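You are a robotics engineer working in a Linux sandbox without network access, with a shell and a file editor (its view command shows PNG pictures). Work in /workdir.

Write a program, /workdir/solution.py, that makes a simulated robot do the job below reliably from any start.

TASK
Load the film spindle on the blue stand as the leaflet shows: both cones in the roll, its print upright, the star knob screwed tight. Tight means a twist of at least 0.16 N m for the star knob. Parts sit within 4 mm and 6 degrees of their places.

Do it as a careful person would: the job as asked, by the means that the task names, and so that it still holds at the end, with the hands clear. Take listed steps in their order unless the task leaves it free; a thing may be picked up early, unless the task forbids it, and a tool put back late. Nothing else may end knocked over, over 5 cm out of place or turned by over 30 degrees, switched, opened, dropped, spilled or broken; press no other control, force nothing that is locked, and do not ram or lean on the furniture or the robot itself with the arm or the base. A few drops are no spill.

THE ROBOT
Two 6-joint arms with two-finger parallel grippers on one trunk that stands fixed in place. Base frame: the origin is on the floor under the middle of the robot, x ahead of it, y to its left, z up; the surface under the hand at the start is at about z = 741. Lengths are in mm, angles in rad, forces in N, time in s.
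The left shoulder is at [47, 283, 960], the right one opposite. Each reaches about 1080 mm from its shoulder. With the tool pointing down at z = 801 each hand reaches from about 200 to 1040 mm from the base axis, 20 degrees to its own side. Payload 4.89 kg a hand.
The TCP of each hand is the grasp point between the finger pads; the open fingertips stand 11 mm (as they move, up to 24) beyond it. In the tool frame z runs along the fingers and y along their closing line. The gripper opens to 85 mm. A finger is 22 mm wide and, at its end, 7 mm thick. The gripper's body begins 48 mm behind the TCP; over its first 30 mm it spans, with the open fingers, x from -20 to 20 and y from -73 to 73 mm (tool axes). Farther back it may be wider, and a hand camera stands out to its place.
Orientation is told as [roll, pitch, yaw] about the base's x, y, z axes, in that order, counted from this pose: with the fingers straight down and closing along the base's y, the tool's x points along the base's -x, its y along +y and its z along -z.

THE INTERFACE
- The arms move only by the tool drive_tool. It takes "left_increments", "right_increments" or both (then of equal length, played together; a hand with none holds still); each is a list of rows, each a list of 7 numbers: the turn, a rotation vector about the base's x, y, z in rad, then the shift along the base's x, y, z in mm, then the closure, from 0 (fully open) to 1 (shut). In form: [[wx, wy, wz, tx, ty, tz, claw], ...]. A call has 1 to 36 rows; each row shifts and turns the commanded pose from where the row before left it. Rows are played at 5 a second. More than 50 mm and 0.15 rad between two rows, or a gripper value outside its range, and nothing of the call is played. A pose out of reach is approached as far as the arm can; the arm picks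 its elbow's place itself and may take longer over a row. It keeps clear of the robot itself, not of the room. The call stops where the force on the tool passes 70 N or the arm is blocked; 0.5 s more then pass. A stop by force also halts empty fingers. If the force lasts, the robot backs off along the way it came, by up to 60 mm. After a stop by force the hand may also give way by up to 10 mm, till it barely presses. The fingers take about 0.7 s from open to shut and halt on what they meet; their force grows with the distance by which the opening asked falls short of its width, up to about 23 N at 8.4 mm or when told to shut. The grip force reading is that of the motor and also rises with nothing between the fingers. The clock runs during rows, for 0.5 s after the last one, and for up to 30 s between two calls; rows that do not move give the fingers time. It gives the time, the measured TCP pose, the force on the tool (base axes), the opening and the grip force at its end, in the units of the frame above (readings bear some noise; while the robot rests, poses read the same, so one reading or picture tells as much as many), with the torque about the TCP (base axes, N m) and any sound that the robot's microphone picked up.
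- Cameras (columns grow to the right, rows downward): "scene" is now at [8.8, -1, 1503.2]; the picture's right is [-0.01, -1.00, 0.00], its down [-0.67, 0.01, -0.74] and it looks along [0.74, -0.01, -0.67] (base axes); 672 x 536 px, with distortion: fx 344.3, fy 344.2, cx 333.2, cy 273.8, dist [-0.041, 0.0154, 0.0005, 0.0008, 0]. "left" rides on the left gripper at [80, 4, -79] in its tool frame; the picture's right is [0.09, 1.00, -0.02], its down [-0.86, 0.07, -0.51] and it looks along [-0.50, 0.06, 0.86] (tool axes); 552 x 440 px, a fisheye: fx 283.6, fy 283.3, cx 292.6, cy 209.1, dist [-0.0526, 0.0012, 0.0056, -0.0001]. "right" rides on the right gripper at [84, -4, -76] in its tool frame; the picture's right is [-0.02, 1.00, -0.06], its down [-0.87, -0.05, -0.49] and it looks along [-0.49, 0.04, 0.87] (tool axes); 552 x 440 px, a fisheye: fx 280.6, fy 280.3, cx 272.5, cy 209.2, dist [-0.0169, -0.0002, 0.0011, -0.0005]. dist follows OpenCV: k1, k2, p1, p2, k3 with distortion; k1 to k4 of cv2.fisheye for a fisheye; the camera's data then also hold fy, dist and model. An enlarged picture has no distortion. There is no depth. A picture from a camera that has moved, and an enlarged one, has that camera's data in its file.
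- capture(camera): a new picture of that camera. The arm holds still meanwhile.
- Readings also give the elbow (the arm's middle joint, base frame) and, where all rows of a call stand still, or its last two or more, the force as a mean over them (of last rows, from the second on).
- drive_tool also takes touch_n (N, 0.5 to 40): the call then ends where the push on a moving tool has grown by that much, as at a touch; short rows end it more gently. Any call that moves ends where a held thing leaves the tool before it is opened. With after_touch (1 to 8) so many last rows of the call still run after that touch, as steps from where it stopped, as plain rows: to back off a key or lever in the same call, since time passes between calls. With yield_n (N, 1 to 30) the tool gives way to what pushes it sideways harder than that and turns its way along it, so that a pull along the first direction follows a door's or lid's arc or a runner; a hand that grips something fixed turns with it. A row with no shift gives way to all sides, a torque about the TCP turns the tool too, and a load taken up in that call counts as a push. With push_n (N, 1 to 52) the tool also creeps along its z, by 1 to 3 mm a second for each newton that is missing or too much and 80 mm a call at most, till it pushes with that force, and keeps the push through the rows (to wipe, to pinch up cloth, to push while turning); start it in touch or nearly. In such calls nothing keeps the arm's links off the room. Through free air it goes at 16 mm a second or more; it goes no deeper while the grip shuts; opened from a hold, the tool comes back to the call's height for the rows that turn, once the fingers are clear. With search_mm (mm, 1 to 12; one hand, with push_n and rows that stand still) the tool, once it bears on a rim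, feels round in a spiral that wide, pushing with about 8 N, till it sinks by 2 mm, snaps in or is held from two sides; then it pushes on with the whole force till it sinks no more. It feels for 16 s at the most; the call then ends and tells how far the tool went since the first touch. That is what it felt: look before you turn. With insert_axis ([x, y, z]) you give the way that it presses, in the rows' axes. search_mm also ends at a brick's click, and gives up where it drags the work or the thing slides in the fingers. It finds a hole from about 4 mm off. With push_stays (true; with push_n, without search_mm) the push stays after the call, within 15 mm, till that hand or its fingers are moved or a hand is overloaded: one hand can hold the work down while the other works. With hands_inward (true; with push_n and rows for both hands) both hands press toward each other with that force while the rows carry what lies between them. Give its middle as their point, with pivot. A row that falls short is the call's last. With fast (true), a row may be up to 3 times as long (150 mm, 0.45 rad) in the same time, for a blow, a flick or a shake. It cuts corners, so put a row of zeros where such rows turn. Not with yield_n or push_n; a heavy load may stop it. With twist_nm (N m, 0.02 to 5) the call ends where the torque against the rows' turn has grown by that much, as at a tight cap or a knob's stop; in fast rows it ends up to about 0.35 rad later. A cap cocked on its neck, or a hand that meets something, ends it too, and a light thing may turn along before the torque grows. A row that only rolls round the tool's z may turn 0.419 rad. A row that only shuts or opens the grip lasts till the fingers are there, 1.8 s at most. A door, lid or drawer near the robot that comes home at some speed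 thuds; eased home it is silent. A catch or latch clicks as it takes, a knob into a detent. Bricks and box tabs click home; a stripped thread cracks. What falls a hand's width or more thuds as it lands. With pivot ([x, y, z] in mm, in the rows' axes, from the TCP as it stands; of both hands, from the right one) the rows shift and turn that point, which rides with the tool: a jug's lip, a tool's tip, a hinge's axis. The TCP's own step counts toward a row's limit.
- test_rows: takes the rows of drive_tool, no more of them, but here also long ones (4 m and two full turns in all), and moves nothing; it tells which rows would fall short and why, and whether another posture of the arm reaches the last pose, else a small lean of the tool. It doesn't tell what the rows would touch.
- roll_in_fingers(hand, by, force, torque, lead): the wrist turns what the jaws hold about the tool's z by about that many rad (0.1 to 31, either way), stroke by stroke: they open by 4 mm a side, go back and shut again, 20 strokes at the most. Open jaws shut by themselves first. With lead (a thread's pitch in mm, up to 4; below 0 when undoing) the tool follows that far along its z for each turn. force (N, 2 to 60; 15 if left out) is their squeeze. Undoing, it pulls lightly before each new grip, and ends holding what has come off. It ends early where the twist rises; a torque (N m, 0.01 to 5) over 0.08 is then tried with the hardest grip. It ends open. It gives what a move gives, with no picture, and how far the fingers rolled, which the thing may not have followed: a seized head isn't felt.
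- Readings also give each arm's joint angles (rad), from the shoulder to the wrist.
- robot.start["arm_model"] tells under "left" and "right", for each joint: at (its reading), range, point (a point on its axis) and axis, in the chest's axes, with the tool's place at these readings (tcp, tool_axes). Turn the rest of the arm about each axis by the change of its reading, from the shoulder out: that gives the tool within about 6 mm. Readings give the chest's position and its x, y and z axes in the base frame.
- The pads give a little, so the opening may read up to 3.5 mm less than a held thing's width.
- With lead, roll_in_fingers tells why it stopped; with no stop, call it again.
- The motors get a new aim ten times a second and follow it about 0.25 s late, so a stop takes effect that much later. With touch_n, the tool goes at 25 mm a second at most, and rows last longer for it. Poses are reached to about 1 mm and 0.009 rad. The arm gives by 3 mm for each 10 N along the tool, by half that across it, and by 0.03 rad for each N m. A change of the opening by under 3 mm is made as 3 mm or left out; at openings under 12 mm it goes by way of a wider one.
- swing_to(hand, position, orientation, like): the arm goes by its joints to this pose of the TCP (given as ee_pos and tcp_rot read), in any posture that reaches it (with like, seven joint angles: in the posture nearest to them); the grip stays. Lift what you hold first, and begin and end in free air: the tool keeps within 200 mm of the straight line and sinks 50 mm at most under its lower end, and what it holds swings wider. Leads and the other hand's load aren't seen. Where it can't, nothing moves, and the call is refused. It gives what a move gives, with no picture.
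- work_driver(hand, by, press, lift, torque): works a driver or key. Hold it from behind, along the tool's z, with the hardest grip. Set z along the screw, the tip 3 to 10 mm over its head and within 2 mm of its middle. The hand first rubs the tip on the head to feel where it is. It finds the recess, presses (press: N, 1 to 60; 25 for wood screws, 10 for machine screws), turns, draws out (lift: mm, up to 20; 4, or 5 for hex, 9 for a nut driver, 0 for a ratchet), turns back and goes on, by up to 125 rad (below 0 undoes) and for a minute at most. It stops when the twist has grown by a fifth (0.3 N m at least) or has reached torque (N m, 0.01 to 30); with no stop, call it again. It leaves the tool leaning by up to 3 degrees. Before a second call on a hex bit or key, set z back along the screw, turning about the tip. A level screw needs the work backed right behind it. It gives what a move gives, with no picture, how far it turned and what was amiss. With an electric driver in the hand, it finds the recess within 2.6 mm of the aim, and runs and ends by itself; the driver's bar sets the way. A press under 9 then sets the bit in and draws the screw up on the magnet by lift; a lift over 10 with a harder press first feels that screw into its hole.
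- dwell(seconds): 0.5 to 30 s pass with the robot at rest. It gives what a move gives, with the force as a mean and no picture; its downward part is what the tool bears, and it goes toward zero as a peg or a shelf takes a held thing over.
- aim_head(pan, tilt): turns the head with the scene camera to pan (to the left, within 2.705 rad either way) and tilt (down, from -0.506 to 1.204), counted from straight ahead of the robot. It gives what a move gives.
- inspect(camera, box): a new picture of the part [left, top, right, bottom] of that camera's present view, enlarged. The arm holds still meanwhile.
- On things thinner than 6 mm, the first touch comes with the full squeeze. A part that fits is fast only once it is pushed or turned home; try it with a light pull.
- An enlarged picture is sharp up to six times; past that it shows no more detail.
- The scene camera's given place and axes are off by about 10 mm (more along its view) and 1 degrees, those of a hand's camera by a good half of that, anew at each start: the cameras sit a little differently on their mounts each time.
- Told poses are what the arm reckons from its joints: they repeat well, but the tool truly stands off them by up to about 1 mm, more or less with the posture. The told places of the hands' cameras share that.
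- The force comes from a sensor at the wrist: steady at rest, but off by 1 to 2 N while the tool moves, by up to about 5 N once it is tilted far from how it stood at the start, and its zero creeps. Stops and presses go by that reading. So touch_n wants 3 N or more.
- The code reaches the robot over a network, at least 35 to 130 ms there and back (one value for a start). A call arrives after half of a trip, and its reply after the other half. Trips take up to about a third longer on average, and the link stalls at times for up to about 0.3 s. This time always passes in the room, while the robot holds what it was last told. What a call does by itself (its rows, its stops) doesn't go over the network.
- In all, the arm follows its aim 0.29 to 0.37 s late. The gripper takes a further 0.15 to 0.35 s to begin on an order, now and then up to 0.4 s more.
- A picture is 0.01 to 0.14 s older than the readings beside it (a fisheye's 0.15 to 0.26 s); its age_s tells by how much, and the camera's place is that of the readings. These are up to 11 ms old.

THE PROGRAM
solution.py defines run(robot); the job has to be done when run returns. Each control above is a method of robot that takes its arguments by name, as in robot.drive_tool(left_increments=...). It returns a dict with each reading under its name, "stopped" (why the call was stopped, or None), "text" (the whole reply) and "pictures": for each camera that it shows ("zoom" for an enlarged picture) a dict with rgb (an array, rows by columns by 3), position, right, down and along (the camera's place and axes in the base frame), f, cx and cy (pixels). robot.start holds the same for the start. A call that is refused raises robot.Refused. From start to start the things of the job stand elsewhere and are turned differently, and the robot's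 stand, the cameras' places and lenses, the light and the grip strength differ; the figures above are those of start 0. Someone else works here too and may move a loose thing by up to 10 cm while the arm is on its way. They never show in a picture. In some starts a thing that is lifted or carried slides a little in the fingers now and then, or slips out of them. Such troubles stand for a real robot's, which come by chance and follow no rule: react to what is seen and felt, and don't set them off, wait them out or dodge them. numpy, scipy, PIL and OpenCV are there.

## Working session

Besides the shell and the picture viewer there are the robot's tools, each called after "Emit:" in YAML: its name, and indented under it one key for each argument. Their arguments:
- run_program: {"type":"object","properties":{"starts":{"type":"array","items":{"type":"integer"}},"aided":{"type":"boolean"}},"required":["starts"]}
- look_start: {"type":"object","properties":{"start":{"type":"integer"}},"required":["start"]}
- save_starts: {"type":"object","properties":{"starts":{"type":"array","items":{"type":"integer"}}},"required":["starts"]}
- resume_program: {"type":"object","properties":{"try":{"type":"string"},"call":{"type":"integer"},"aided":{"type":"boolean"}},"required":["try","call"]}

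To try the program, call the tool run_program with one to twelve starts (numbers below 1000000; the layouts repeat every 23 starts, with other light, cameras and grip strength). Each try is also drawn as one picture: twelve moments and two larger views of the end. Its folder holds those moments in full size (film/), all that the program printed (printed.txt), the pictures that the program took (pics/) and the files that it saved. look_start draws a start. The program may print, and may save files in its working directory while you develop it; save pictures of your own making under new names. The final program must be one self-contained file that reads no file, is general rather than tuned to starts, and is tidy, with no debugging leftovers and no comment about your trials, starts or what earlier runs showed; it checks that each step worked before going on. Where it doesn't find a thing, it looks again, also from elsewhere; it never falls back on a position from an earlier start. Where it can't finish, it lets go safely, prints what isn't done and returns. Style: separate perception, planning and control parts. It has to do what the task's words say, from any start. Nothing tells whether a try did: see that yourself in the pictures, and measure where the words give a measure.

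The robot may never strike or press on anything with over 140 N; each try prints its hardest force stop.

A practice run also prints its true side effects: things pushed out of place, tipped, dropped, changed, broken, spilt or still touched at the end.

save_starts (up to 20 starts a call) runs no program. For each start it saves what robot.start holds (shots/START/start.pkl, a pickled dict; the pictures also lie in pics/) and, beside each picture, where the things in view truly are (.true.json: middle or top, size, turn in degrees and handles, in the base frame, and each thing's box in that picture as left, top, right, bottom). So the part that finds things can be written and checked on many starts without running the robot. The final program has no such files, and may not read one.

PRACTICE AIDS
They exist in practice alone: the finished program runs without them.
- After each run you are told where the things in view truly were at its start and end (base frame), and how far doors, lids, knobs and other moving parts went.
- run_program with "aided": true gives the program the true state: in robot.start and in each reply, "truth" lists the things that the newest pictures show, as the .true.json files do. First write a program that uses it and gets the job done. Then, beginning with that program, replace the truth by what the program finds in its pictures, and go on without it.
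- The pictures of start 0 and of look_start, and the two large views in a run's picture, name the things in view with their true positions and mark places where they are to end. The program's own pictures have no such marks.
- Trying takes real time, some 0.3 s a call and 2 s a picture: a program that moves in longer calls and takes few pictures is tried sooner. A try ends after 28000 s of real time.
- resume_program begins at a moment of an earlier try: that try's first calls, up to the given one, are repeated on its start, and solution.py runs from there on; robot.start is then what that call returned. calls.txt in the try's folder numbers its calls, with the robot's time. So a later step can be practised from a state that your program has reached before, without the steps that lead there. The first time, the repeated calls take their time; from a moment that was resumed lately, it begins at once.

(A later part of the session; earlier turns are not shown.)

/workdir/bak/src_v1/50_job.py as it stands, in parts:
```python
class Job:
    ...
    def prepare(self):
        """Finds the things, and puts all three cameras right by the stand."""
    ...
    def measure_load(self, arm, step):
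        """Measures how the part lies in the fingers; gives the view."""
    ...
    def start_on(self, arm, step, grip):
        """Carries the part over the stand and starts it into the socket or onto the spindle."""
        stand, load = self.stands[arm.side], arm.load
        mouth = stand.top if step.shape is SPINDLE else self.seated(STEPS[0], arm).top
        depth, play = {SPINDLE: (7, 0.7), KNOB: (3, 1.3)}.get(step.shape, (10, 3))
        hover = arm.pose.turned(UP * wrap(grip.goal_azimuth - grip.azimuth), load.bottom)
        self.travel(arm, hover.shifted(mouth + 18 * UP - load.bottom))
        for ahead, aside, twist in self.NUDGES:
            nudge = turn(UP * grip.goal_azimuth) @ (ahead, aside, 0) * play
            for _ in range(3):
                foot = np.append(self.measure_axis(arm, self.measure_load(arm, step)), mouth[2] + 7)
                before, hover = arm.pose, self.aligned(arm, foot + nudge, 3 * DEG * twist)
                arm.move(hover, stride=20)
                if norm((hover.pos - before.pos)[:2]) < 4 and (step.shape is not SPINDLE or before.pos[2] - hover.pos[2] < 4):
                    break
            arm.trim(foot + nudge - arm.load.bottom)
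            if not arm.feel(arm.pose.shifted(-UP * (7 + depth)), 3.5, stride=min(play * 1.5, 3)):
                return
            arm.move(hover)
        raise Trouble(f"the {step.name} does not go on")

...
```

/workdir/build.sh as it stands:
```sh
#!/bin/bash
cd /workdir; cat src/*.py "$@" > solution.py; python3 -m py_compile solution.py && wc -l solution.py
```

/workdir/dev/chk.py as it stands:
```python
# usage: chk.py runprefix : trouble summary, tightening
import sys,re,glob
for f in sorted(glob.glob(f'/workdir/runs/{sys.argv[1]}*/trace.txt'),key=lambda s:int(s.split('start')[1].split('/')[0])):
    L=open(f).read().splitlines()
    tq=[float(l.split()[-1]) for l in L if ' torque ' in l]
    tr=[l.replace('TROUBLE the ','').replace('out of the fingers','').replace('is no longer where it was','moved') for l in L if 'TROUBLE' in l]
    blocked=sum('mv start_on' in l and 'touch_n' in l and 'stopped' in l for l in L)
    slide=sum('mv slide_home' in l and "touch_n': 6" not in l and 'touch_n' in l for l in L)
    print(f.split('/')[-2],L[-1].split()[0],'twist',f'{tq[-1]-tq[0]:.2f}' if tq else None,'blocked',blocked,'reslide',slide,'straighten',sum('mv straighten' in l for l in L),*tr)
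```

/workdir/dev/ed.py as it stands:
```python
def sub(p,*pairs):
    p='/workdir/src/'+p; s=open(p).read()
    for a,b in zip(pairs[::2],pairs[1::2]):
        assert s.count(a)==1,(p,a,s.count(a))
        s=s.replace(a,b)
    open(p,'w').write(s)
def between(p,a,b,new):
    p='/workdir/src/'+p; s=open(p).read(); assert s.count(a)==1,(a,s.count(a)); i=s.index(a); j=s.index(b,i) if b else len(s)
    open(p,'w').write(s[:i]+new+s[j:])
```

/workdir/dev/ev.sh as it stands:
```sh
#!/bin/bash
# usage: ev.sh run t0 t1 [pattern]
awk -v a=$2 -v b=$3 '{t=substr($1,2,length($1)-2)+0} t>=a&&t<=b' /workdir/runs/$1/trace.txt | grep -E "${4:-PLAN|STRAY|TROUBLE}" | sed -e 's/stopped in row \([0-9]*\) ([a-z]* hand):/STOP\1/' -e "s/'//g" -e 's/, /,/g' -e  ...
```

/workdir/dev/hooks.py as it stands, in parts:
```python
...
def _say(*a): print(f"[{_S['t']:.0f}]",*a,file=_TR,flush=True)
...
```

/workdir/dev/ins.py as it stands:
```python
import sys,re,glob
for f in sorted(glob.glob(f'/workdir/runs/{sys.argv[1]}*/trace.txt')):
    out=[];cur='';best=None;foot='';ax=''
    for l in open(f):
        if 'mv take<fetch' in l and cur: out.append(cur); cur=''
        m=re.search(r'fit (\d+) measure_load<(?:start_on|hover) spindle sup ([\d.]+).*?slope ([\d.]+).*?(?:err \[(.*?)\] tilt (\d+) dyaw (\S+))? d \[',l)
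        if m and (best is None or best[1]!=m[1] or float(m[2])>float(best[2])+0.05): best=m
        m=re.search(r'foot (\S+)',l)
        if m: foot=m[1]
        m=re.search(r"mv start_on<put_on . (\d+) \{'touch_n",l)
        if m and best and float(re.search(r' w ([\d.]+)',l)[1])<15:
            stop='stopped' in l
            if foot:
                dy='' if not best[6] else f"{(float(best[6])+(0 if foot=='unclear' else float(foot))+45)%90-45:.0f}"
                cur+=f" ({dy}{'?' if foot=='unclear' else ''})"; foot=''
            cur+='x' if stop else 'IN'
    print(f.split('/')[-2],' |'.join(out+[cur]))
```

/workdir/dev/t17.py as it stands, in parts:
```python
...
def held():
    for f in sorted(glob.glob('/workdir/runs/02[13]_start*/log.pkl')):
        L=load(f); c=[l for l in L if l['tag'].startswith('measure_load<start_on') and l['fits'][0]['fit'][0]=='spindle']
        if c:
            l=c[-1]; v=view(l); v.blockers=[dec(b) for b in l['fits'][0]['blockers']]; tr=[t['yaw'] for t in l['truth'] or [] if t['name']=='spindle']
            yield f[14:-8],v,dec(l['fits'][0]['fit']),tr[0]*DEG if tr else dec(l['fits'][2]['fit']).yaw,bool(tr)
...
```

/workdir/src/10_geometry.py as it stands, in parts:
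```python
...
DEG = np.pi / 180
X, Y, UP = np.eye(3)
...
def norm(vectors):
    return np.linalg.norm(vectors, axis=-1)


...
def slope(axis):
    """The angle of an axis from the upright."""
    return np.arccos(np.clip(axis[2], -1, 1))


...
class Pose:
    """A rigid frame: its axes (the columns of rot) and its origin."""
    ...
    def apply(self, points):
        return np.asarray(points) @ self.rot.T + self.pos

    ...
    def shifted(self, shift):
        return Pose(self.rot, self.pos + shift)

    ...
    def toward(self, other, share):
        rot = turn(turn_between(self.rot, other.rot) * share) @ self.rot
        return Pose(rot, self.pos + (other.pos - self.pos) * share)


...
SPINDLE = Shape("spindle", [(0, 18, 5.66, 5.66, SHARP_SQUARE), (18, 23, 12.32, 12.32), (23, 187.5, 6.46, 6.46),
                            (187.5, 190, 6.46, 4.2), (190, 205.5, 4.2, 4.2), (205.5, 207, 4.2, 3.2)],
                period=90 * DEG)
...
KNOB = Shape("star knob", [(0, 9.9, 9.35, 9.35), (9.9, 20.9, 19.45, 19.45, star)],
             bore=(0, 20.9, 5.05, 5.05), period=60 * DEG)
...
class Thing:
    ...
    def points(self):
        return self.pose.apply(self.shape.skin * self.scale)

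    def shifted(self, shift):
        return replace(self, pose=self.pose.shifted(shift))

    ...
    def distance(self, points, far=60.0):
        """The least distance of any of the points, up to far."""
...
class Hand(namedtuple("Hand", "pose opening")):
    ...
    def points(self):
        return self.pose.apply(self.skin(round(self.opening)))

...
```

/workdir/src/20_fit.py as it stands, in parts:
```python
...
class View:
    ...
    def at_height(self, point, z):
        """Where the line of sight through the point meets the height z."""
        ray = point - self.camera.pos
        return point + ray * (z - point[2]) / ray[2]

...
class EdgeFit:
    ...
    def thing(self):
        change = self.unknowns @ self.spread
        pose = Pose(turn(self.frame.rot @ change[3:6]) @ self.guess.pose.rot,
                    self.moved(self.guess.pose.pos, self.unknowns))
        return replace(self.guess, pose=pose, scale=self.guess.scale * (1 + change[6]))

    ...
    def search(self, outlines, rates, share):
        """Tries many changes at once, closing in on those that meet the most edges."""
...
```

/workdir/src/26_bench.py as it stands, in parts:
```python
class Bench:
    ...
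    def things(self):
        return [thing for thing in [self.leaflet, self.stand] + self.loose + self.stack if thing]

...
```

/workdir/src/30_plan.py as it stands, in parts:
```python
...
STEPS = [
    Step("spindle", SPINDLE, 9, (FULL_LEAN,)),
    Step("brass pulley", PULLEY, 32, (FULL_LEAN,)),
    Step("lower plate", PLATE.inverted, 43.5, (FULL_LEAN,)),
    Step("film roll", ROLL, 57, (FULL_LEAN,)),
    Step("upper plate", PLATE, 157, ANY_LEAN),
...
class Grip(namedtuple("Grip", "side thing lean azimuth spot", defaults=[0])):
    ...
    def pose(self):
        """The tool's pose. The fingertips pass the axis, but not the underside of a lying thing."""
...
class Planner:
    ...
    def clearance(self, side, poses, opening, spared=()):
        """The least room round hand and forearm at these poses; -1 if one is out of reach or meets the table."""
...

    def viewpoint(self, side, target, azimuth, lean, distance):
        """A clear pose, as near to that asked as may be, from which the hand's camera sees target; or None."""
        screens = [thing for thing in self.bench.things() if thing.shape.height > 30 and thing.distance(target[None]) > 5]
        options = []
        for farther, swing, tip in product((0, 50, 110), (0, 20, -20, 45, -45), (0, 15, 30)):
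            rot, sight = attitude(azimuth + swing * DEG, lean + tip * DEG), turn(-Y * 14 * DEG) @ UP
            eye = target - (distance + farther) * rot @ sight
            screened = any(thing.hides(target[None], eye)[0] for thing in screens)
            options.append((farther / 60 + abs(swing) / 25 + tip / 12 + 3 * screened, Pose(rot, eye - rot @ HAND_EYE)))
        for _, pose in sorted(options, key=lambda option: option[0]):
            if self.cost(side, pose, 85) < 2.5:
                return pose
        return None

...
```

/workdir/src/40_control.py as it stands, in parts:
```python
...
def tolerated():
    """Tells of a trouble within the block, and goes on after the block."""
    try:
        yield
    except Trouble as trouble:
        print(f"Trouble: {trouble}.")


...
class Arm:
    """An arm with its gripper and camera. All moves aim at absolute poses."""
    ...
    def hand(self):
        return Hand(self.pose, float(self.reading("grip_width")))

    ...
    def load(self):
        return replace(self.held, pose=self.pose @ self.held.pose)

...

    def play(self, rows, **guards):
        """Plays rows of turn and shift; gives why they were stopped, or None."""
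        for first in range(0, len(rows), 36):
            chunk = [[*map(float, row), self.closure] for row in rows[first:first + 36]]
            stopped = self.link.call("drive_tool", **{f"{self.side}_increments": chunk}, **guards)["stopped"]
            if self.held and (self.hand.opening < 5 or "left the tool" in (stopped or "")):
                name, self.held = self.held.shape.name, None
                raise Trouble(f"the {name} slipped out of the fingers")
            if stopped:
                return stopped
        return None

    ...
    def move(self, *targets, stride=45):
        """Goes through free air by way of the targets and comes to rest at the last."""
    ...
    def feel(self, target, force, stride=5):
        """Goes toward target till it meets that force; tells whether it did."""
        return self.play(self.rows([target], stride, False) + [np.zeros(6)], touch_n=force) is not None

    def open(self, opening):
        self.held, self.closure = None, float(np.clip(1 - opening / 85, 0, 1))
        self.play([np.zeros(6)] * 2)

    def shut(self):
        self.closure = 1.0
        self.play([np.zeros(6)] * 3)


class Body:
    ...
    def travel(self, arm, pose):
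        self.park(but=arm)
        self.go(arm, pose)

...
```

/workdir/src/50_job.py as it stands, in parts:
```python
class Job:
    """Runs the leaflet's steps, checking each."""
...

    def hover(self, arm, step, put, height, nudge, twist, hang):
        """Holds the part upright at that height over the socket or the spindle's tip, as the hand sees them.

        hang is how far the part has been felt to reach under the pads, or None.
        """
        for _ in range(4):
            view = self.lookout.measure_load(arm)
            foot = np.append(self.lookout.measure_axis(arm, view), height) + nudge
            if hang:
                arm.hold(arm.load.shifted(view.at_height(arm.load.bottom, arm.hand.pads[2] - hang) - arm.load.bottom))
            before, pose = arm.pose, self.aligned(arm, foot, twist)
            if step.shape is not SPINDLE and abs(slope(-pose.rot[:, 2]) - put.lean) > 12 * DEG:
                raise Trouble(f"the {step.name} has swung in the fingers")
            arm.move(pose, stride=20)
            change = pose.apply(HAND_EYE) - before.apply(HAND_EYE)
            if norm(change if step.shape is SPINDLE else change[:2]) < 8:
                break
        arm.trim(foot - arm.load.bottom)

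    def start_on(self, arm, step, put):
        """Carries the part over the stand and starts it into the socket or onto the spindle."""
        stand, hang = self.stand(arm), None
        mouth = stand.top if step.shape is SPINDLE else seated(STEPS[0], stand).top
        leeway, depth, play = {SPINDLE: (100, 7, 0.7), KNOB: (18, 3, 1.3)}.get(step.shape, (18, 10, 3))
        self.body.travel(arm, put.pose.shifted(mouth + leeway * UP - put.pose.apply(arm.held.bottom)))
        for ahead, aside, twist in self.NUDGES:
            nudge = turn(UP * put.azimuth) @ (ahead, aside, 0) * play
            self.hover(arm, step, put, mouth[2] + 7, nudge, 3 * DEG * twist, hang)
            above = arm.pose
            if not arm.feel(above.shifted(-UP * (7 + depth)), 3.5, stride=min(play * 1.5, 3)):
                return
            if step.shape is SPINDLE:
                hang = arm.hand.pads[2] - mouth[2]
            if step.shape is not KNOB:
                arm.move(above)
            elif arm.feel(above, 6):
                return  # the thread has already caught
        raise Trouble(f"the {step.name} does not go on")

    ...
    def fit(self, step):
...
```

Emit:
run_program:
  starts: [62,63,64,65,69,70,71,72,73,74,77,78]

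```text
start 62: the program ran to its end; ended at 642 s after 295 calls; force stops 0; side effects: none; picture: runs/030_start62/film.png
truly, at the start (base frame, mm): 
truly, at the end (base frame, mm): spindle middle [865.0, -55.0, 858.0], turned -109.0 degrees; brass pulley middle [866.0, -55.0, 782.0], turned -44.0 degrees; side plate middle [866.0, -55.0, 806.0], turned 125.0 degrees; printed film roll middle [866.0, -55.0, 864.0], turned -164.0 degrees; side plate middle [865.0, -55.0, 922.0], turned -70.0 degrees; red brake disc middle [865.0, -55.0, 945.0], turned -76.0 degrees; star knob middle [865.0, -55.0, 960.0], turned 159.0 degrees
Done: the spindle is loaded and the star knob is tight.

start 63: the program ran to its end; ended at 581 s after 258 calls; force stops 0; side effects: none; picture: runs/030_start63/film.png
truly, at the start (base frame, mm): spindle middle [923.0, 127.0, 846.0], turned 82.0 degrees; brass pulley middle [685.0, 115.0, 739.0], turned -128.0 degrees; side plate middle [645.0, 289.0, 752.0], turned -119.0 degrees; printed film roll middle [876.0, -329.0, 796.0], turned -51.0 degrees; side plate middle [687.0, -318.0, 752.0], turned -120.0 degrees; red brake disc middle [577.0, -9.0, 737.0], turned -97.0 degrees; star knob middle [909.0, -132.0, 744.0], turned 103.0 degrees; spindle holder middle [923.0, 127.0, 746.0], turned -98.0 degrees; loading stand middle [780.0, -20.0, 747.0], turned -107.0 degrees
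truly, at the end (base frame, mm): spindle middle [780.0, -20.0, 847.0], turned 69.0 degrees; brass pulley middle [780.0, -20.0, 772.0], turned -129.0 degrees; side plate middle [780.0, -20.0, 796.0], turned -139.0 degrees; printed film roll middle [780.0, -21.0, 853.0], turned -39.0 degrees; side plate middle [780.0, -20.0, 911.0], turned -105.0 degrees; red brake disc middle [780.0, -20.0, 933.0], turned -107.0 degrees; star knob middle [780.0, -20.0, 948.0], turned 92.0 degrees
Done: the spindle is loaded and the star knob is tight.

start 64: the program ran to its end; ended at 639 s after 263 calls; force stops 0; side effects: none; picture: runs/030_start64/film.png
truly, at the start (base frame, mm): 
truly, at the end (base frame, mm): spindle middle [783.0, 25.0, 848.0], turned -143.0 degrees; brass pulley middle [784.0, 25.0, 771.0], turned -64.0 degrees; side plate middle [783.0, 25.0, 796.0], turned 163.0 degrees; printed film roll middle [784.0, 25.0, 854.0], turned 139.0 degrees; side plate middle [784.0, 25.0, 911.0], turned -95.0 degrees; red brake disc middle [783.0, 25.0, 934.0], turned 121.0 degrees; star knob middle [783.0, 25.0, 949.0], turned -80.0 degrees
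Done: the spindle is loaded and the star knob is tight.

start 65: the program ran to its end; ended at 578 s after 252 calls; force stops 0; side effects: none; picture: runs/030_start65/film.png
truly, at the start (base frame, mm): 
truly, at the end (base frame, mm): spindle middle [758.0, 80.0, 855.0], turned -130.0 degrees; brass pulley middle [758.0, 80.0, 780.0], turned -23.0 degrees; side plate middle [758.0, 80.0, 804.0], turned -28.0 degrees; printed film roll middle [757.0, 81.0, 861.0], turned -102.0 degrees; side plate middle [758.0, 80.0, 919.0], turned -69.0 degrees; red brake disc middle [758.0, 80.0, 941.0], turned 112.0 degrees; star knob middle [758.0, 80.0, 956.0], turned -80.0 degrees
Done: the spindle is loaded and the star knob is tight.

start 69: the program ran to its end; ended at 714 s after 313 calls; force stops 0; side effects: none; picture: runs/030_start69/film.png
truly, at the start (base frame, mm): 
truly, at the end (base frame, mm): spindle middle [798.0, -112.0, 859.0], turned 50.0 degrees; brass pulley middle [798.0, -112.0, 781.0], turned 25.0 degrees; side plate middle [798.0, -112.0, 806.0], turned 14.0 degrees; printed film roll middle [799.0, -111.0, 865.0], turned 7.0 degrees; side plate middle [798.0, -112.0, 923.0], turned -77.0 degrees; red brake disc middle [798.0, -112.0, 947.0], turned -58.0 degrees; star knob middle [798.0, -112.0, 962.0], turned -40.0 degrees
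Trouble: the side plate slipped out of the fingers.
Trouble: the film roll slipped out of the fingers.
Done: the spindle is loaded and the star knob is tight.

start 70: the program ran to its end; ended at 758 s after 343 calls; force stops 0; side effects: none; picture: runs/030_start70/film.png
truly, at the start (base frame, mm): 
truly, at the end (base frame, mm): spindle middle [879.0, -11.0, 847.0], turned 82.0 degrees; brass pulley middle [879.0, -11.0, 772.0], turned -27.0 degrees; side plate middle [879.0, -12.0, 796.0], turned 133.0 degrees; printed film roll middle [880.0, -11.0, 853.0], turned 14.0 degrees; side plate middle [879.0, -11.0, 910.0], turned -61.0 degrees; red brake disc middle [879.0, -11.0, 933.0], turned 39.0 degrees; star knob middle [879.0, -11.0, 948.0], turned -100.0 degrees
Trouble: the brass pulley slipped out of the fingers.
Done: the spindle is loaded and the star knob is tight.

start 71: the program ran to its end; ended at 673 s after 284 calls; force stops 0; side effects: none; picture: runs/030_start71/film.png
truly, at the start (base frame, mm): 
truly, at the end (base frame, mm): spindle middle [738.0, 71.0, 862.0], turned 59.0 degrees; brass pulley middle [738.0, 70.0, 783.0], turned -64.0 degrees; side plate middle [739.0, 71.0, 809.0], turned -172.0 degrees; printed film roll middle [739.0, 71.0, 868.0], turned -18.0 degrees; side plate middle [739.0, 70.0, 927.0], turned -67.0 degrees; red brake disc middle [739.0, 71.0, 951.0], turned -75.0 degrees; star knob middle [738.0, 71.0, 966.0], turned 99.0 degrees
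Trouble: the brass pulley slipped out of the fingers.
Done: the spindle is loaded and the star knob is tight.

start 72: the program ran to its end; ended at 655 s after 271 calls; force stops 0; side effects: none; picture: runs/030_start72/film.png
truly, at the start (base frame, mm): 
truly, at the end (base frame, mm): brass pulley middle [766.0, -49.0, 775.0], turned -158.0 degrees; side plate middle [766.0, -49.0, 801.0], turned 134.0 degrees; printed film roll middle [765.0, -49.0, 860.0], turned 162.0 degrees; side plate middle [765.0, -49.0, 919.0], turned -104.0 degrees; red brake disc middle [766.0, -49.0, 943.0], turned 160.0 degrees; star knob middle [766.0, -49.0, 958.0], turned -63.0 degrees
Trouble: the red disc slipped out of the fingers.
Done: the spindle is loaded and the star knob is tight.

start 73: the program ran to its end; ended at 1693 s after 480 calls; force stops 0; side effects: fs spindle on the floor; picture: runs/030_start73/film.png
truly, at the start (base frame, mm): 
truly, at the end (base frame, mm): 
Trouble: the spindle slipped out of the fingers.
Trouble: the spindle is nowhere to be seen.
Trouble: the spindle is nowhere to be seen.
Trouble: the spindle is nowhere to be seen.
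Trouble: the spindle is nowhere to be seen.
Trouble: the spindle is nowhere to be seen.
Trouble: the spindle is nowhere to be seen.
Trouble: the spindle could not be fitted.
Not done: spindle, brass pulley, lower plate, film roll, upper plate, red disc, star knob.

start 74: the program ran to its end; ended at 667 s after 282 calls; force stops 0; side effects: none; picture: runs/030_start74/film.png
truly, at the start (base frame, mm): 
truly, at the end (base frame, mm): spindle middle [750.0, 189.0, 858.0], turned -169.0 degrees; brass pulley middle [750.0, 190.0, 782.0], turned 91.0 degrees; side plate middle [750.0, 189.0, 807.0], turned 125.0 degrees; printed film roll middle [751.0, 189.0, 864.0], turned -90.0 degrees; side plate middle [750.0, 189.0, 922.0], turned -56.0 degrees; red brake disc middle [750.0, 189.0, 945.0], turned -70.0 degrees; star knob middle [750.0, 189.0, 960.0], turned 44.0 degrees
Done: the spindle is loaded and the star knob is tight.

start 77: the program ran to its end; ended at 641 s after 267 calls; force stops 0; side effects: none; picture: runs/030_start77/film.png
truly, at the start (base frame, mm): 
truly, at the end (base frame, mm): spindle middle [756.0, 124.0, 846.0], turned 54.0 degrees; brass pulley middle [756.0, 124.0, 771.0], turned -60.0 degrees; side plate middle [756.0, 124.0, 795.0], turned -141.0 degrees; printed film roll middle [757.0, 125.0, 852.0], turned -69.0 degrees; side plate middle [756.0, 125.0, 909.0], turned -55.0 degrees; red brake disc middle [756.0, 124.0, 932.0], turned -161.0 degrees; star knob middle [756.0, 124.0, 947.0], turned 26.0 degrees
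Done: the spindle is loaded and the star knob is tight.

start 78: the program ran to its end; ended at 676 s after 291 calls; force stops 0; side effects: none; picture: runs/030_start78/film.png
truly, at the start (base frame, mm): spindle middle [750.0, 172.0, 850.0], turned -177.0 degrees; brass pulley middle [764.0, -208.0, 745.0], turned -125.0 degrees; side plate middle [804.0, 334.0, 757.0], turned 50.0 degrees; printed film roll middle [934.0, -254.0, 801.0], turned 117.0 degrees; side plate middle [729.0, -328.0, 757.0], turned -96.0 degrees; red brake disc middle [848.0, 107.0, 743.0], turned 55.0 degrees; star knob middle [693.0, -201.0, 749.0], turned 12.0 degrees; spindle holder middle [750.0, 172.0, 751.0], turned -90.0 degrees
truly, at the end (base frame, mm): spindle middle [823.0, -57.0, 852.0], turned 127.0 degrees; brass pulley middle [823.0, -57.0, 777.0], turned -113.0 degrees; side plate middle [823.0, -57.0, 801.0], turned 32.0 degrees; printed film roll middle [822.0, -57.0, 857.0], turned 117.0 degrees; side plate middle [823.0, -57.0, 914.0], turned -86.0 degrees; red brake disc middle [823.0, -57.0, 936.0], turned 67.0 degrees; star knob middle [823.0, -57.0, 951.0], turned 17.0 degrees
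Trouble: the side plate is no longer where it was.
Done: the spindle is loaded and the star knob is tight.
```

```bash
cd /workdir && python3 dev/chk.py 030 | cut -c1-160; dev/ev.sh 030_start73 55 100 . | grep -v "sup 0.[0123]" | tail -22; S=480 RAW=1 python3 dev/show.py 030_start73 13 14 19 20
```

```text
030_start62 [642] twist 0.26 blocked 0 reslide 0 straighten 0
030_start63 [581] twist 0.25 blocked 0 reslide 0 straighten 3
030_start64 [639] twist 0.25 blocked 0 reslide 0 straighten 0
030_start65 [578] twist 0.25 blocked 0 reslide 0 straighten 0
030_start69 [714] twist 0.26 blocked 0 reslide 4 straighten 0 [179] side plate slipped  [277] film roll slipped 
030_start70 [758] twist 0.26 blocked 0 reslide 0 straighten 0 [120] brass pulley slipped 
030_start71 [673] twist 0.28 blocked 0 reslide 1 straighten 0 [128] brass pulley slipped 
030_start72 [654] twist 0.28 blocked 0 reslide 0 straighten 0 [321] red disc slipped 
030_start73 [1693] twist None blocked 0 reslide 0 straighten 0 [81] spindle slipped  [326] spindle is nowhere to be seen [590] spindle is nowhere to be seen [84
030_start74 [667] twist 0.26 blocked 0 reslide 0 straighten 0
030_start77 [641] twist 0.26 blocked 0 reslide 0 straighten 0
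030_start78 [676] twist 0.27 blocked 0 reslide 0 straighten 0 [254] side plate moved
[55] fit 12 calibrate_hand<prepare stand sup 0.68 at [850.5 -5.5 738. ] slope 0.1>2 yaw -38.2 d [0. 0. -0.]
[55] CAL 5 [5.1 -3.6 3.6] [-0.9 0.4 -0.9] [850.6 -5.5 738. ] -38.2 1.0327
[60] mv park<table_views r 19 p [468.9,-499.8,1090.4] r [-0.002,-0.005,-0.002] F [0.4,-0.6,0.0] Tz 0.01 w 85.3 
[60] PLAN fitting 14 spindle sup 0.58 at [900.1 181.1 745.3] slope 0.9>90 yaw -20.2 -> 0.8 left spindle lean 42 az 0 spot 0 to spindle at [850.6 -5.5 747.4] slope 0.0>0 yaw -38.2 az -18
[66] mv travel<face l 15 p [807.1,192.4,1040.7] r [0.002,-0.26,-0.128] F [-1.1,2.5,-0.2] Tz -0.08 w 85.3 
[66] fit 15 take_in<confirm holder sup 0.95 at [903.8 179.4 738. ] slope 0.1>157 yaw -21.8 d [-4.4 0.4 0. ]
[66] fit 15 take_in<confirm spindle sup 0.58 at [903.8 179.6 745.4] slope 0.2>15 yaw -21.8 d [0.1 0.1 0. ]
[68] mv take<fetch l 2 p [807.1,192.5,1040.8] r [0.002,-0.26,-0.128] F [-1.3,2.2,0.1] Tz -0.06 w 34.7 
[72] mv travel<take l 13 p [866.1,179.5,899.0] r [-0.007,-0.735,0.007] F [-0.8,4.2,-0.1] Tz -0.4 w 34.7 
[72] fit 16 measure_loose<take holder sup 0.89 at [902.7 179.7 738.6] slope 0.3>166 yaw -21.8 d [-1.1 0.3 -0.2]
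[72] fit 16 measure_loose<take spindle sup 0.81 at [903.5 179.8 745.8] slope 0.3>24 yaw -21.8 d [0.9 0.1 0. ]
[73] mv take<fetch l 3 p [896.1,180.7,883.9] r [-0.007,-0.726,0.007] F [-0.7,4.9,0.4] Tz -0.47 w 34.7 
[75] mv take<fetch l 7 {touch_n: 4} p [896.6,179.8,854.0] r [0.002,-0.726,-0.005] F [-0.4,4.2,-0.3] Tz -0.39 w 34.7 
[77] mv take<fetch l 3 p [896.6,179.8,854.2] r [0.002,-0.726,-0.005] F [-0.5,4.4,0.6] Tz -0.41 w 13.6 
[81] mv travel<start_on l 22 p [842.8,-3.5,1086.7] r [0.0,-0.736,-0.312] F [-1.7,4.6,-0.2] Tz -0.34 w 0.0 STOP16 the thud
[81] TROUBLE the spindle slipped out of the fingers
[82] mv let_go<free_hands l 2 p [842.7,-3.5,1086.4] r [0.0,-0.738,-0.312] F [-1.7,4.0,-0.1] Tz -0.3 w 16.0 thud
[83] mv let_go<free_hands l 2 p [842.7,-3.5,1086.4] r [0.0,-0.738,-0.312] F [-1.6,4.5,0.4] Tz -0.32 w 16.0 thud
[86] mv let_go<free_hands l 2 p [842.6,-3.6,1086.4] r [0.0,-0.738,-0.312] F [-1.6,4.2,-0.2] Tz -0.31 w 84.7 
[88] mv travel<face l 9 p [835.1,-0.3,873.1] r [-0.002,-0.609,-0.342] F [-1.5,3.7,-0.2] Tz -0.24 w 84.7 
[91] mv travel<face l 8 p [835.4,-8.5,872.9] r [-0.002,-0.612,0.177] F [0.1,3.9,-0.7] Tz -0.33 w 84.7 
[95] mv park<table_views l 19 p [469.3,500.6,1091.0] r [0.0,-0.002,-0.002] F [-0.5,-0.1,-0.1] Tz 0.0 w 84.7 
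```

View /workdir/my/m1.png

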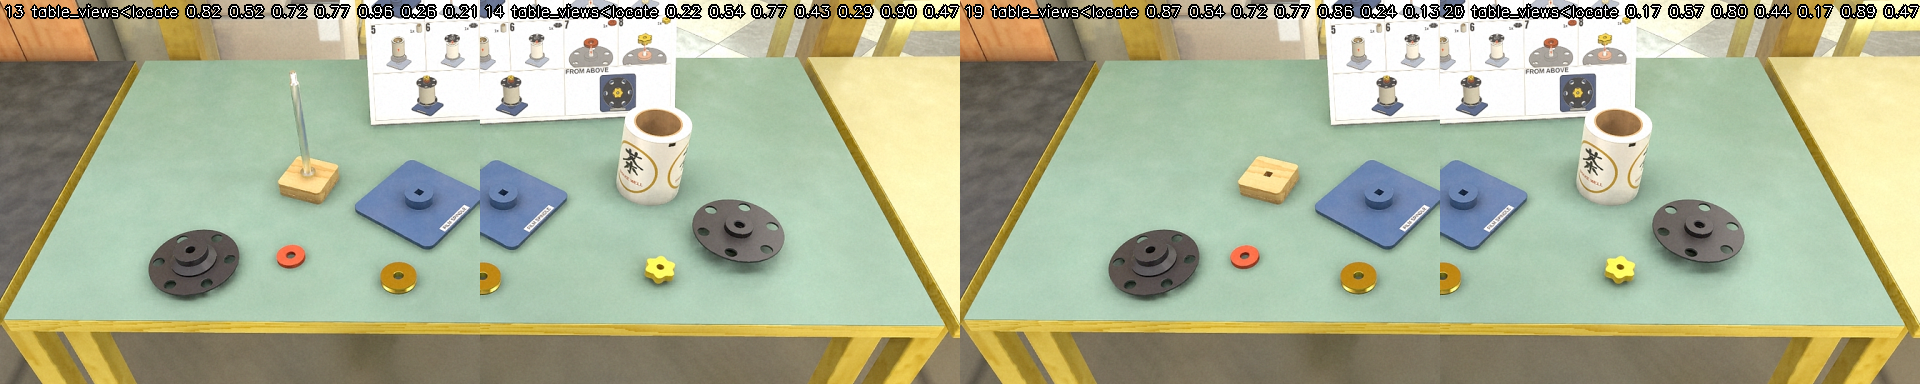

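```bash
cd /workdir/dev && cat > e_.py <<'EOF'
from ed import *
sub('30_plan.py','''    def viewpoint(self, side''','''    def level_way(self, side, start, end, opening, held):
        """The two ends of the lowest clear, level way for a held thing from over start to over end; or None."""
        for z in end.pos[2] + np.arange(0, 150, 15):
            poses = [start.toward(end, share).at_height(z) for share in np.linspace(0, 1, 15)]
            swept = np.vstack([pose.apply(held.points()) for pose in poses])
            room = min(thing.distance(swept) for thing in self.bench.things())
            if min(room, self.clearance(side, poses, opening)) > 12:
                return poses[0], poses[-1]
        return None

    def viewpoint(self, side''')
sub('50_job.py','''        leeway, depth, play = {SPINDLE: (100, 7, 0.7), KNOB: (18, 3, 1.3)}.get(step.shape, (18, 10, 3))
        self.body.travel(arm, put.pose.shifted(mouth + leeway * UP - put.pose.apply(arm.held.bottom)))
''','''        depth, play = {SPINDLE: (7, 0.7), KNOB: (3, 1.3)}.get(step.shape, (10, 3))
        self.carry(arm, put.pose.rot, mouth + 18 * UP)
''','''    def hover(self, arm''','''    def carry(self, arm, rot, foot):
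        """Brings the part's underside to foot with the tool at rot. The heavy spindle goes low, and by feel."""
        is_spindle = arm.held.shape is SPINDLE
        for _ in range(5 if is_spindle and slope(arm.load.axis) < 5 * DEG else 0):
            way = self.planner.level_way(arm.side, arm.pose, arm.holding_at(rot, foot), arm.hand.opening, arm.held)
            if not way:
                break
            if way[0].pos[2] > arm.pose.pos[2] + 5:
                arm.move(way[0], stride=20)
            elif not arm.feel(way[1], 4, stride=10):
                return
            self.lookout.measure_load(arm)
        leeway = 80 if is_spindle else 0  # for its sliding down in the fingers on the way
        self.body.travel(arm, arm.holding_at(rot, foot + leeway * UP))

    def hover(self, arm''')
sub('40_control.py','''    def play(self, rows''','''    def holding_at(self, rot, foot):
        """The tool's pose with these axes that has the held thing's underside at foot."""
        return Pose(rot, foot - rot @ self.held.bottom)

    def play(self, rows''')
EOF
python3 e_.py && cd .. && cat > exp/e14.py <<'EOF'

# experiment: let the spindle slide down during the low carry; stop after the first step
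STEPS_ALL=STEPS
_feel=Arm.feel; _E={'n':0}
def _f(self,target,force,stride=5):
    if _sys._getframe(1).f_code.co_name=='carry' and _E['n']==0:
        _E['n']=1; share=(abs(self.pose.pos[0])*7.3%1)*0.6
        _feel(self,self.pose.toward(target,share),force,stride)
        h=self.held; self.open(self.hand.opening+2); self.shut(); self.held=h; _say('TROUBLE (forced slide)',share)
    return _feel(self,target,force,stride)
Arm.feel=_f
def _run(robot):
    job=Job(robot); job.TRIES=2
    with tolerated():
        job.lookout.prepare(); job.fit(STEPS[0])
    print('stack',len(job.bench.stack))
EOF
./build.sh dev/hooks.py exp/e14.py; dev/ev.sh 030_start69 0 900 "slide_home" | awk '!/fit/ || !s[$3]++' | sed -n '3,16p'
```

```text
2004 solution.py
[146] mv slide_home<put_on r 3 {touch_n: 6} p [792.4,-113.3,798.7] r [-0.002,-0.738,0.258] F [0.3,-1.6,-0.9] Tz 0.16 w 51.6 STOP3 the 
[244] mv slide_home<put_on l 36 {touch_n: 6} p [791.0,-109.7,836.2] r [0.007,-0.733,-0.262] F [-1.3,-1.0,0.0] Tz 0.16 w 47.3 STOP36 the 
[338] mv slide_home<put_on r 34 {touch_n: 6} p [789.4,-155.3,930.1] r [0.016,-0.71,-0.01] F [-0.7,-1.9,-1.1] Tz 0.1 w 20.0 STOP34 th 
[340] mv slide_home<put_on r 3 p [789.8,-155.5,932.8] r [0.018,-0.714,-0.01] F [-0.5,-1.0,-5.0] Tz 0.07 w 20.0 
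[340] fit 51 measure_load<slide_home roll sup 0.60 at [797. -113.4 805.2] slope 0.2>59 d [-0.9 -0.3 -0.9]
[341] mv slide_home<put_on r 3 p [789.4,-153.8,932.9] r [0.018,-0.71,-0.01] F [0.2,-1.6,-4.4] Tz 0.07 w 20.0 
[343] mv slide_home<put_on r 4 {touch_n: 8} p [790.1,-155.0,930.1] r [0.019,-0.705,-0.011] F [0.1,-2.3,-2.1] Tz 0.11 w 20.0 STOP4 the 
[344] mv slide_home<put_on r 3 p [789.6,-154.7,933.0] r [0.021,-0.705,-0.012] F [-0.2,-0.9,-5.1] Tz 0.06 w 20.0 
[344] fit 52 measure_load<slide_home roll sup 0.58 at [795.8 -112.7 805.1] slope 0.7>8 d [0.2 -0.4 -0.3]
[346] mv slide_home<put_on r 3 p [790.1,-154.2,933.3] r [0.017,-0.716,-0.009] F [-1.9,-0.6,-4.7] Tz 0.06 w 20.0 
[347] mv slide_home<put_on r 4 {touch_n: 10} p [790.1,-154.8,930.0] r [0.015,-0.716,-0.009] F [-0.6,-2.1,-2.9] Tz 0.15 w 20.3 STOP4 the 
[348] mv slide_home<put_on r 3 p [790.3,-155.0,932.7] r [0.018,-0.718,-0.011] F [-0.2,-1.4,-5.2] Tz 0.13 w 20.3 
[348] fit 53 measure_load<slide_home roll sup 0.61 at [797.2 -113.3 805. ] slope 0.4>39 d [-1. 0. 0.1]
[350] mv slide_home<put_on r 3 p [789.9,-154.1,932.5] r [0.018,-0.718,-0.011] F [0.3,-2.1,-5.2] Tz 0.18 w 20.3 
```

Emit:
run_program:
  starts: [73,49,60,74,64,65]
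  aided: true

```text
start 73: the program ran to its end; ended at 133 s after 71 calls; force stops 0; side effects: none; picture: runs/031_start73/film.png
truly, at the start (base frame, mm): 
truly, at the end (base frame, mm): 
stack 1

start 49: the program ran to its end; ended at 121 s after 63 calls; force stops 0; side effects: the hand isn't clear of fs spindle; picture: runs/031_start49/film.png
truly, at the start (base frame, mm): 
truly, at the end (base frame, mm): 
stack 1

start 60: the program ran to its end; ended at 120 s after 63 calls; force stops 0; side effects: none; picture: runs/031_start60/film.png
truly, at the start (base frame, mm): 
truly, at the end (base frame, mm): 
stack 1

start 74: the program ran to its end; ended at 165 s after 96 calls; force stops 0; side effects: none; picture: runs/031_start74/film.png
truly, at the start (base frame, mm): 
truly, at the end (base frame, mm): 
stack 1

start 64: the program ran to its end; ended at 125 s after 62 calls; force stops 0; side effects: none; picture: runs/031_start64/film.png
truly, at the start (base frame, mm): 
truly, at the end (base frame, mm): 
stack 1

start 65: the program ran to its end; ended at 117 s after 62 calls; force stops 0; side effects: none; picture: runs/031_start65/film.png
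truly, at the start (base frame, mm): 
truly, at the end (base frame, mm): 
stack 1
```

```bash
cd /workdir && python3 dev/ins.py 031; cat > dev/best.awk <<'EOF'
/ fit /{ k=$3 $5; for(i=1;i<=NF;i++) if($i=="sup") s=$(i+1); if(k!=pk&&pk!=""){print b;bs=-1}; pk=k; if(s>=bs){bs=s;b=$0}; next}
{ if(pk!=""){print b;pk="";bs=-1}; print}
END{if(pk!="")print b}
EOF
for s in 73 74; do dev/ev.sh 031_start$s 70 200 "carry|hover|TROUBLE|start_on" | awk -f dev/best.awk | cut -c1-150 | head -24; echo; done
```

```text
031_start49  ()IN
031_start60  ()IN
031_start64  ()IN
031_start65  ()IN
031_start73  ()IN
031_start74  ()IN
[80] mv carry<start_on l 6 p [896.8,179.7,893.0] r [0.005,-0.731,-0.004] F [-0.5,4.2,-3.9] Tz -0.42 w 13.6 
[80] fit 17 measure_load<carry spindle sup 0.82 at [905. 180.3 784.9] slope 1.1>-175 yaw -21.0 d [1.1 0.6 0.7]
[84] mv carry<start_on l 9 {touch_n: 4} p [875.7,109.0,892.1] r [0.001,-0.733,-0.12] F [-0.7,5.0,-3.7] Tz -0.46 w 13.6 
[86] mv carry<start_on l 2 p [875.8,108.9,892.9] r [0.001,-0.733,-0.12] F [-1.2,4.7,-0.8] Tz -0.45 w 16.0 
[88] mv carry<start_on l 3 p [875.8,108.9,892.9] r [0.001,-0.733,-0.12] F [-1.4,4.6,-0.3] Tz -0.43 w 13.6 
[88] TROUBLE (forced slide) 0.38399999999965073
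[90] mv carry<start_on l 13 {touch_n: 4} p [867.8,81.9,893.0] r [0.012,-0.736,-0.176] F [-0.8,5.5,-0.2] Tz -0.36 w 13.6 STOP4 the 
[90] fit 18 measure_load<carry spindle sup 0.23 at [878.2 81.7 782. ] slope 1.7>-170 yaw -29.9 d [1.7 0.1 -2.8]
[90] fit 19 measure_load<carry spindle sup 0.75 at [876.8 82.9 737.7] slope 1.7>-165 yaw -30.4 d [-0.7 1.1 2.9]
[90] fit 20 measure_load<carry spindle sup 0.74 at [876.4 83.1 738.3] slope 1.5>-159 yaw -30.1 d [-1.6 0.3 2.1]
[94] mv carry<start_on l 7 p [867.8,81.9,938.5] r [-0.002,-0.735,-0.166] F [-0.7,4.6,-3.3] Tz -0.44 w 13.6 
[94] fit 21 measure_load<carry spindle sup 0.78 at [876.2 81. 783.9] slope 1.1>176 yaw -30.0 d [-0.1 -0.4 0.7]
[99] mv carry<start_on l 10 {touch_n: 4} p [842.2,-3.9,939.2] r [0.0,-0.728,-0.311] F [-1.2,4.3,-3.2] Tz -0.34 w 13.6 
[99] fit 22 measure_load<hover spindle sup 0.80 at [848. -4.5 785. ] slope 0.5>-56 yaw -37.4 d [-1.5 0.9 0.4]
[99] fit 22 measure_axis<hover stand sup 0.66 at [849.8 -5.1 738.1] slope 0.3>136 yaw -38.5 d [-0.4 0.5 -0. ]
[100] mv hover<start_on l 3 p [844.2,-3.9,927.4] r [-0.01,-0.73,-0.284] F [-1.9,4.2,-2.2] Tz -0.31 w 13.6 
[100] fit 23 measure_load<hover spindle sup 0.82 at [850.7 -6.2 773.1] slope 0.9>136 yaw 52.9 d [0.3 -0.4 0.1]
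[100] fit 23 measure_axis<hover stand sup 0.72 at [849.5 -5. 738.1] slope 0.4>140 yaw -38.4 d [-0.7 0.7 0. ]
[102] mv hover<start_on l 3 p [844.5,-3.9,927.9] r [-0.004,-0.717,-0.298] F [-1.8,4.6,-2.3] Tz -0.35 w 13.6 
[106] mv start_on<put_on l 15 {touch_n: 3.5} p [844.4,-4.2,913.2] r [0.005,-0.719,-0.305] F [-0.8,3.9,-2.0] Tz -0.33 w 13.6 

[76] mv carry<start_on l 6 p [942.1,341.2,895.7] r [-0.004,-0.726,0.005] F [1.1,-2.3,0.4] Tz 0.18 w 13.5 
[76] fit 17 measure_load<carry spindle sup 0.83 at [949.3 341.4 789.5] slope 1.0>-180 yaw 30.8 d [0.5 0.1 0.8]
[79] mv carry<start_on l 6 {touch_n: 4} p [902.8,312.1,896.1] r [-0.003,-0.728,-0.054] F [1.4,-2.2,0.2] Tz 0.17 w 13.5 
[81] mv carry<start_on l 2 p [902.0,312.2,895.7] r [-0.003,-0.728,-0.054] F [1.3,-2.2,2.7] Tz 0.16 w 15.9 
[83] mv carry<start_on l 3 p [902.0,312.1,895.7] r [-0.005,-0.73,-0.052] F [1.2,-2.6,2.6] Tz 0.17 w 12.7 
[83] TROUBLE (forced slide) 0.19799999999995635
[88] mv carry<start_on l 22 {touch_n: 4} p [813.8,244.9,895.3] r [0.007,-0.738,-0.195] F [0.1,-3.1,2.8] Tz 0.21 w 12.7 STOP13 the 
[88] fit 18 measure_load<carry spindle sup 0.27 at [834.9 242.3 795.7] slope 8.0>175 yaw 19.9 d [12.5 -2. 6.8]
[88] fit 19 measure_load<carry spindle sup 0.68 at [820.2 245.2 746.3] slope 5.6>173 yaw 19.9 d [-3. 0.8 -12.6]
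[88] fit 20 measure_load<carry spindle sup 0.78 at [822.5 244.7 745.5] slope 8.6>171 yaw 19.6 d [2.3 -0.5 -0.8]
[92] mv carry<start_on l 7 p [814.6,244.6,938.4] r [0.007,-0.731,-0.194] F [0.9,-2.6,0.0] Tz 0.22 w 12.7 
[92] fit 21 measure_load<carry spindle sup 0.88 at [822.5 244.3 789. ] slope 9.0>171 yaw 19.4 d [1.9 -0.7 -0.1]
[97] mv carry<start_on l 10 {touch_n: 4} p [742.5,191.8,938.3] r [-0.002,-0.733,-0.29] F [0.8,-2.3,0.2] Tz 0.19 w 12.7 
[97] fit 22 measure_load<hover spindle sup 0.88 at [750.6 189.6 788.8] slope 9.3>162 yaw 13.7 d [0.2 -0.1 -0.1]
[97] fit 22 measure_axis<hover stand sup 0.63 at [749.5 190.1 743.9] slope 0.3>149 yaw 15.3 d [-0.7 0.9 0.4]
[99] mv hover<start_on l 6 p [764.6,185.2,926.9] r [0.0,-0.571,-0.246] F [0.7,-1.7,0.1] Tz 0.1 w 12.7 
[99] fit 23 measure_load<hover spindle sup 0.86 at [749.2 189.2 778.2] slope 0.2>97 yaw 105.3 d [-0.1 -0.3 0.2]
[99] fit 23 measure_axis<hover stand sup 0.71 at [749.7 189.6 744.1] slope 0.3>153 yaw 15.2 d [-0.5 0.4 0.6]
[101] mv hover<start_on l 3 p [764.8,185.3,927.4] r [0.0,-0.573,-0.263] F [0.5,-1.9,0.1] Tz 0.12 w 12.7 
[104] mv start_on<put_on l 15 {touch_n: 3.5} p [764.9,185.2,913.3] r [0.0,-0.573,-0.265] F [1.0,-1.5,0.0] Tz 0.13 w 12.7 
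```

```bash
cd /workdir && cat > dev/slips.py <<'EOF'
import sys,re,glob,numpy as np
for f in sorted(sum((glob.glob(f'/workdir/runs/{a}*/trace.txt') for a in sys.argv[1:]),[])):
    L=open(f).read().splitlines()
    for i,l in enumerate(L):
        if 'slipped' in l:
            mv=[m for m in L[:i] if ' mv ' in m]; P=lambda m:np.array(eval(re.search(r' p (\[.*?\])',m)[1]))
            t=[m for m in mv if 'mv take' in m][-1]; d=P(mv[-1])-P(t)
            nxt=next((m for m in L[i:] if 'PLAN' in m),'')
            m=re.search(r'\d+ (.*?) sup.*?at \[(.*?)\] slope ([\d.]+)',nxt)
            out=m and f"{m[1]} slope {m[3]} moved {np.linalg.norm(np.array(m[2].split(),float)[:2]-P(t)[:2]):.0f}"
            print(f.split('/')[-2],l.split('the ')[1].split(' slipped')[0],mv[-1].split()[2],f'stopped {d[2]:.0f} up {np.hypot(*d[:2]):.0f} across ->',out)
EOF
python3 dev/slips.py 02[3478] 030
```

```text
023_start1 side plate travel<start_on stopped 240 up 3 across -> None
023_start1 film roll travel<start_on stopped 216 up 0 across -> None
023_start3 brass pulley travel<start_on stopped 155 up 0 across -> None
023_start8 side plate travel<start_on stopped 120 up 0 across -> None
027_start5 film roll travel<start_on stopped 243 up 112 across -> film roll slope 0.3 moved 21
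028_start48 film roll travel<start_on stopped 148 up 0 across -> film roll slope 0.6 moved 27
028_start49 side plate travel<start_on stopped 166 up 0 across -> side plate~ slope 0.3 moved 54
028_start49 red disc travel<start_on stopped 247 up 266 across -> red disc slope 0.3 moved 202
028_start52 brass pulley travel<start_on stopped 189 up 0 across -> brass pulley slope 0.2 moved 13
028_start52 brass pulley travel<start_on stopped 129 up 0 across -> brass pulley slope 0.3 moved 4
028_start61 film roll travel<start_on stopped 179 up 0 across -> film roll slope 0.2 moved 38
028_start61 film roll travel<start_on stopped 158 up 0 across -> film roll slope 0.2 moved 64
030_start69 side plate travel<start_on stopped 186 up 1 across -> side plate~ slope 0.1 moved 18
030_start69 film roll travel<start_on stopped 135 up 1 across -> film roll slope 0.3 moved 24
030_start70 brass pulley travel<start_on stopped 130 up 0 across -> brass pulley slope 1.2 moved 6
030_start71 brass pulley travel<start_on stopped 248 up 253 across -> brass pulley slope 24.2 moved 218
030_start72 red disc travel<start_on stopped 249 up 266 across -> red disc slope 0.6 moved 197
030_start73 spindle travel<start_on stopped 232 up 191 across -> None
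```

```bash
cd /workdir/dev && cat > e_.py <<'EOF'
from ed import *
between('50_job.py','    def carry(self, arm, rot, foot):','    def hover(self, arm','''    def carry_low(self, arm, rot, foot):
        """Carries the heavy spindle by feel, so low that it cannot fall far; tells whether it got there."""
        for _ in range(5):
            way = self.planner.level_way(arm.side, arm.pose, arm.holding_at(rot, foot), arm.hand.opening, arm.held)
            if not way:
                break
            if way[0].pos[2] > arm.pose.pos[2] + 5:
                arm.move(way[0], stride=20)
            elif not arm.feel(way[1], 4, stride=10):
                return True
            self.lookout.measure_load(arm)
        return False

    def carry(self, arm, rot, foot):
        """Brings the part's underside to foot, or over it, with the tool's axes at rot."""
        if arm.held.shape is not SPINDLE:
            self.body.travel(arm, arm.holding_at(rot, foot))
        elif slope(arm.load.axis) > 5 * DEG or not self.carry_low(arm, rot, foot):
            self.body.travel(arm, arm.holding_at(rot, foot + 80 * UP))  # it may slide far down in the fingers

''')
sub('40_control.py','''    """Tells of a trouble within the block, and goes on after the block."""
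    try:
        yield
    except Trouble as trouble:''','''    """Tells of a trouble within the block, or of a picture that made no sense, and goes on after the block."""
    try:
        yield
    except (Trouble, ValueError, cv2.error) as trouble:''')
EOF
python3 e_.py && cd .. && ./build.sh && awk 'length>120{print FILENAME":"FNR": "$0}' src/*.py; python3 -m pyflakes solution.py 2>&1 | head; python3 - <<'EOF'
import re,ast
s=open('/workdir/solution.py').read(); t=ast.parse(s)
names=[n.name for n in ast.walk(t) if isinstance(n,(ast.FunctionDef,ast.ClassDef))]+[x.id for n in t.body if isinstance(n,ast.Assign) for x in ast.walk(n.targets[0]) if isinstance(x,ast.Name)]+[a.name for n in t.body if isinstance(n,ast.ImportFrom) for a in n.names]
print([n for n in names if len(re.findall(r'\b'+n+r'\b',s))<2])
EOF
```

```text
1913 solution.py
src/22_find.py:184:         apart = (norm(thing.bottom - other.bottom) > 0.6 * (thing.shape.radius + other.shape.radius) for other in things)
src/30_plan.py:211:         screens = [thing for thing in self.bench.things() if thing.shape.height > 30 and thing.distance(target[None]) > 5]
src/40_control.py:77:         return Pose(Rotation.from_euler("xyz", self.reading("tcp_rot")).as_matrix() @ FINGERS_DOWN, self.reading("ee_pos"))
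src/40_control.py:136:         """Turns the tool about the upright through pivot, along a thread of that pitch; tells whether it was stopped."""
src/45_look.py:61:                 guess = standing(STAND, rough.bottom, rough.scale, stand.yaw + wrap(rough.yaw - stand.yaw, STAND.period))
src/45_look.py:75:         seen = find_things(views, ground, bench.z, bench.scale, [each for each in LOOKS if each.name in names], bench.stack)
python3.13: No module named pyflakes
['__matmul__']
```

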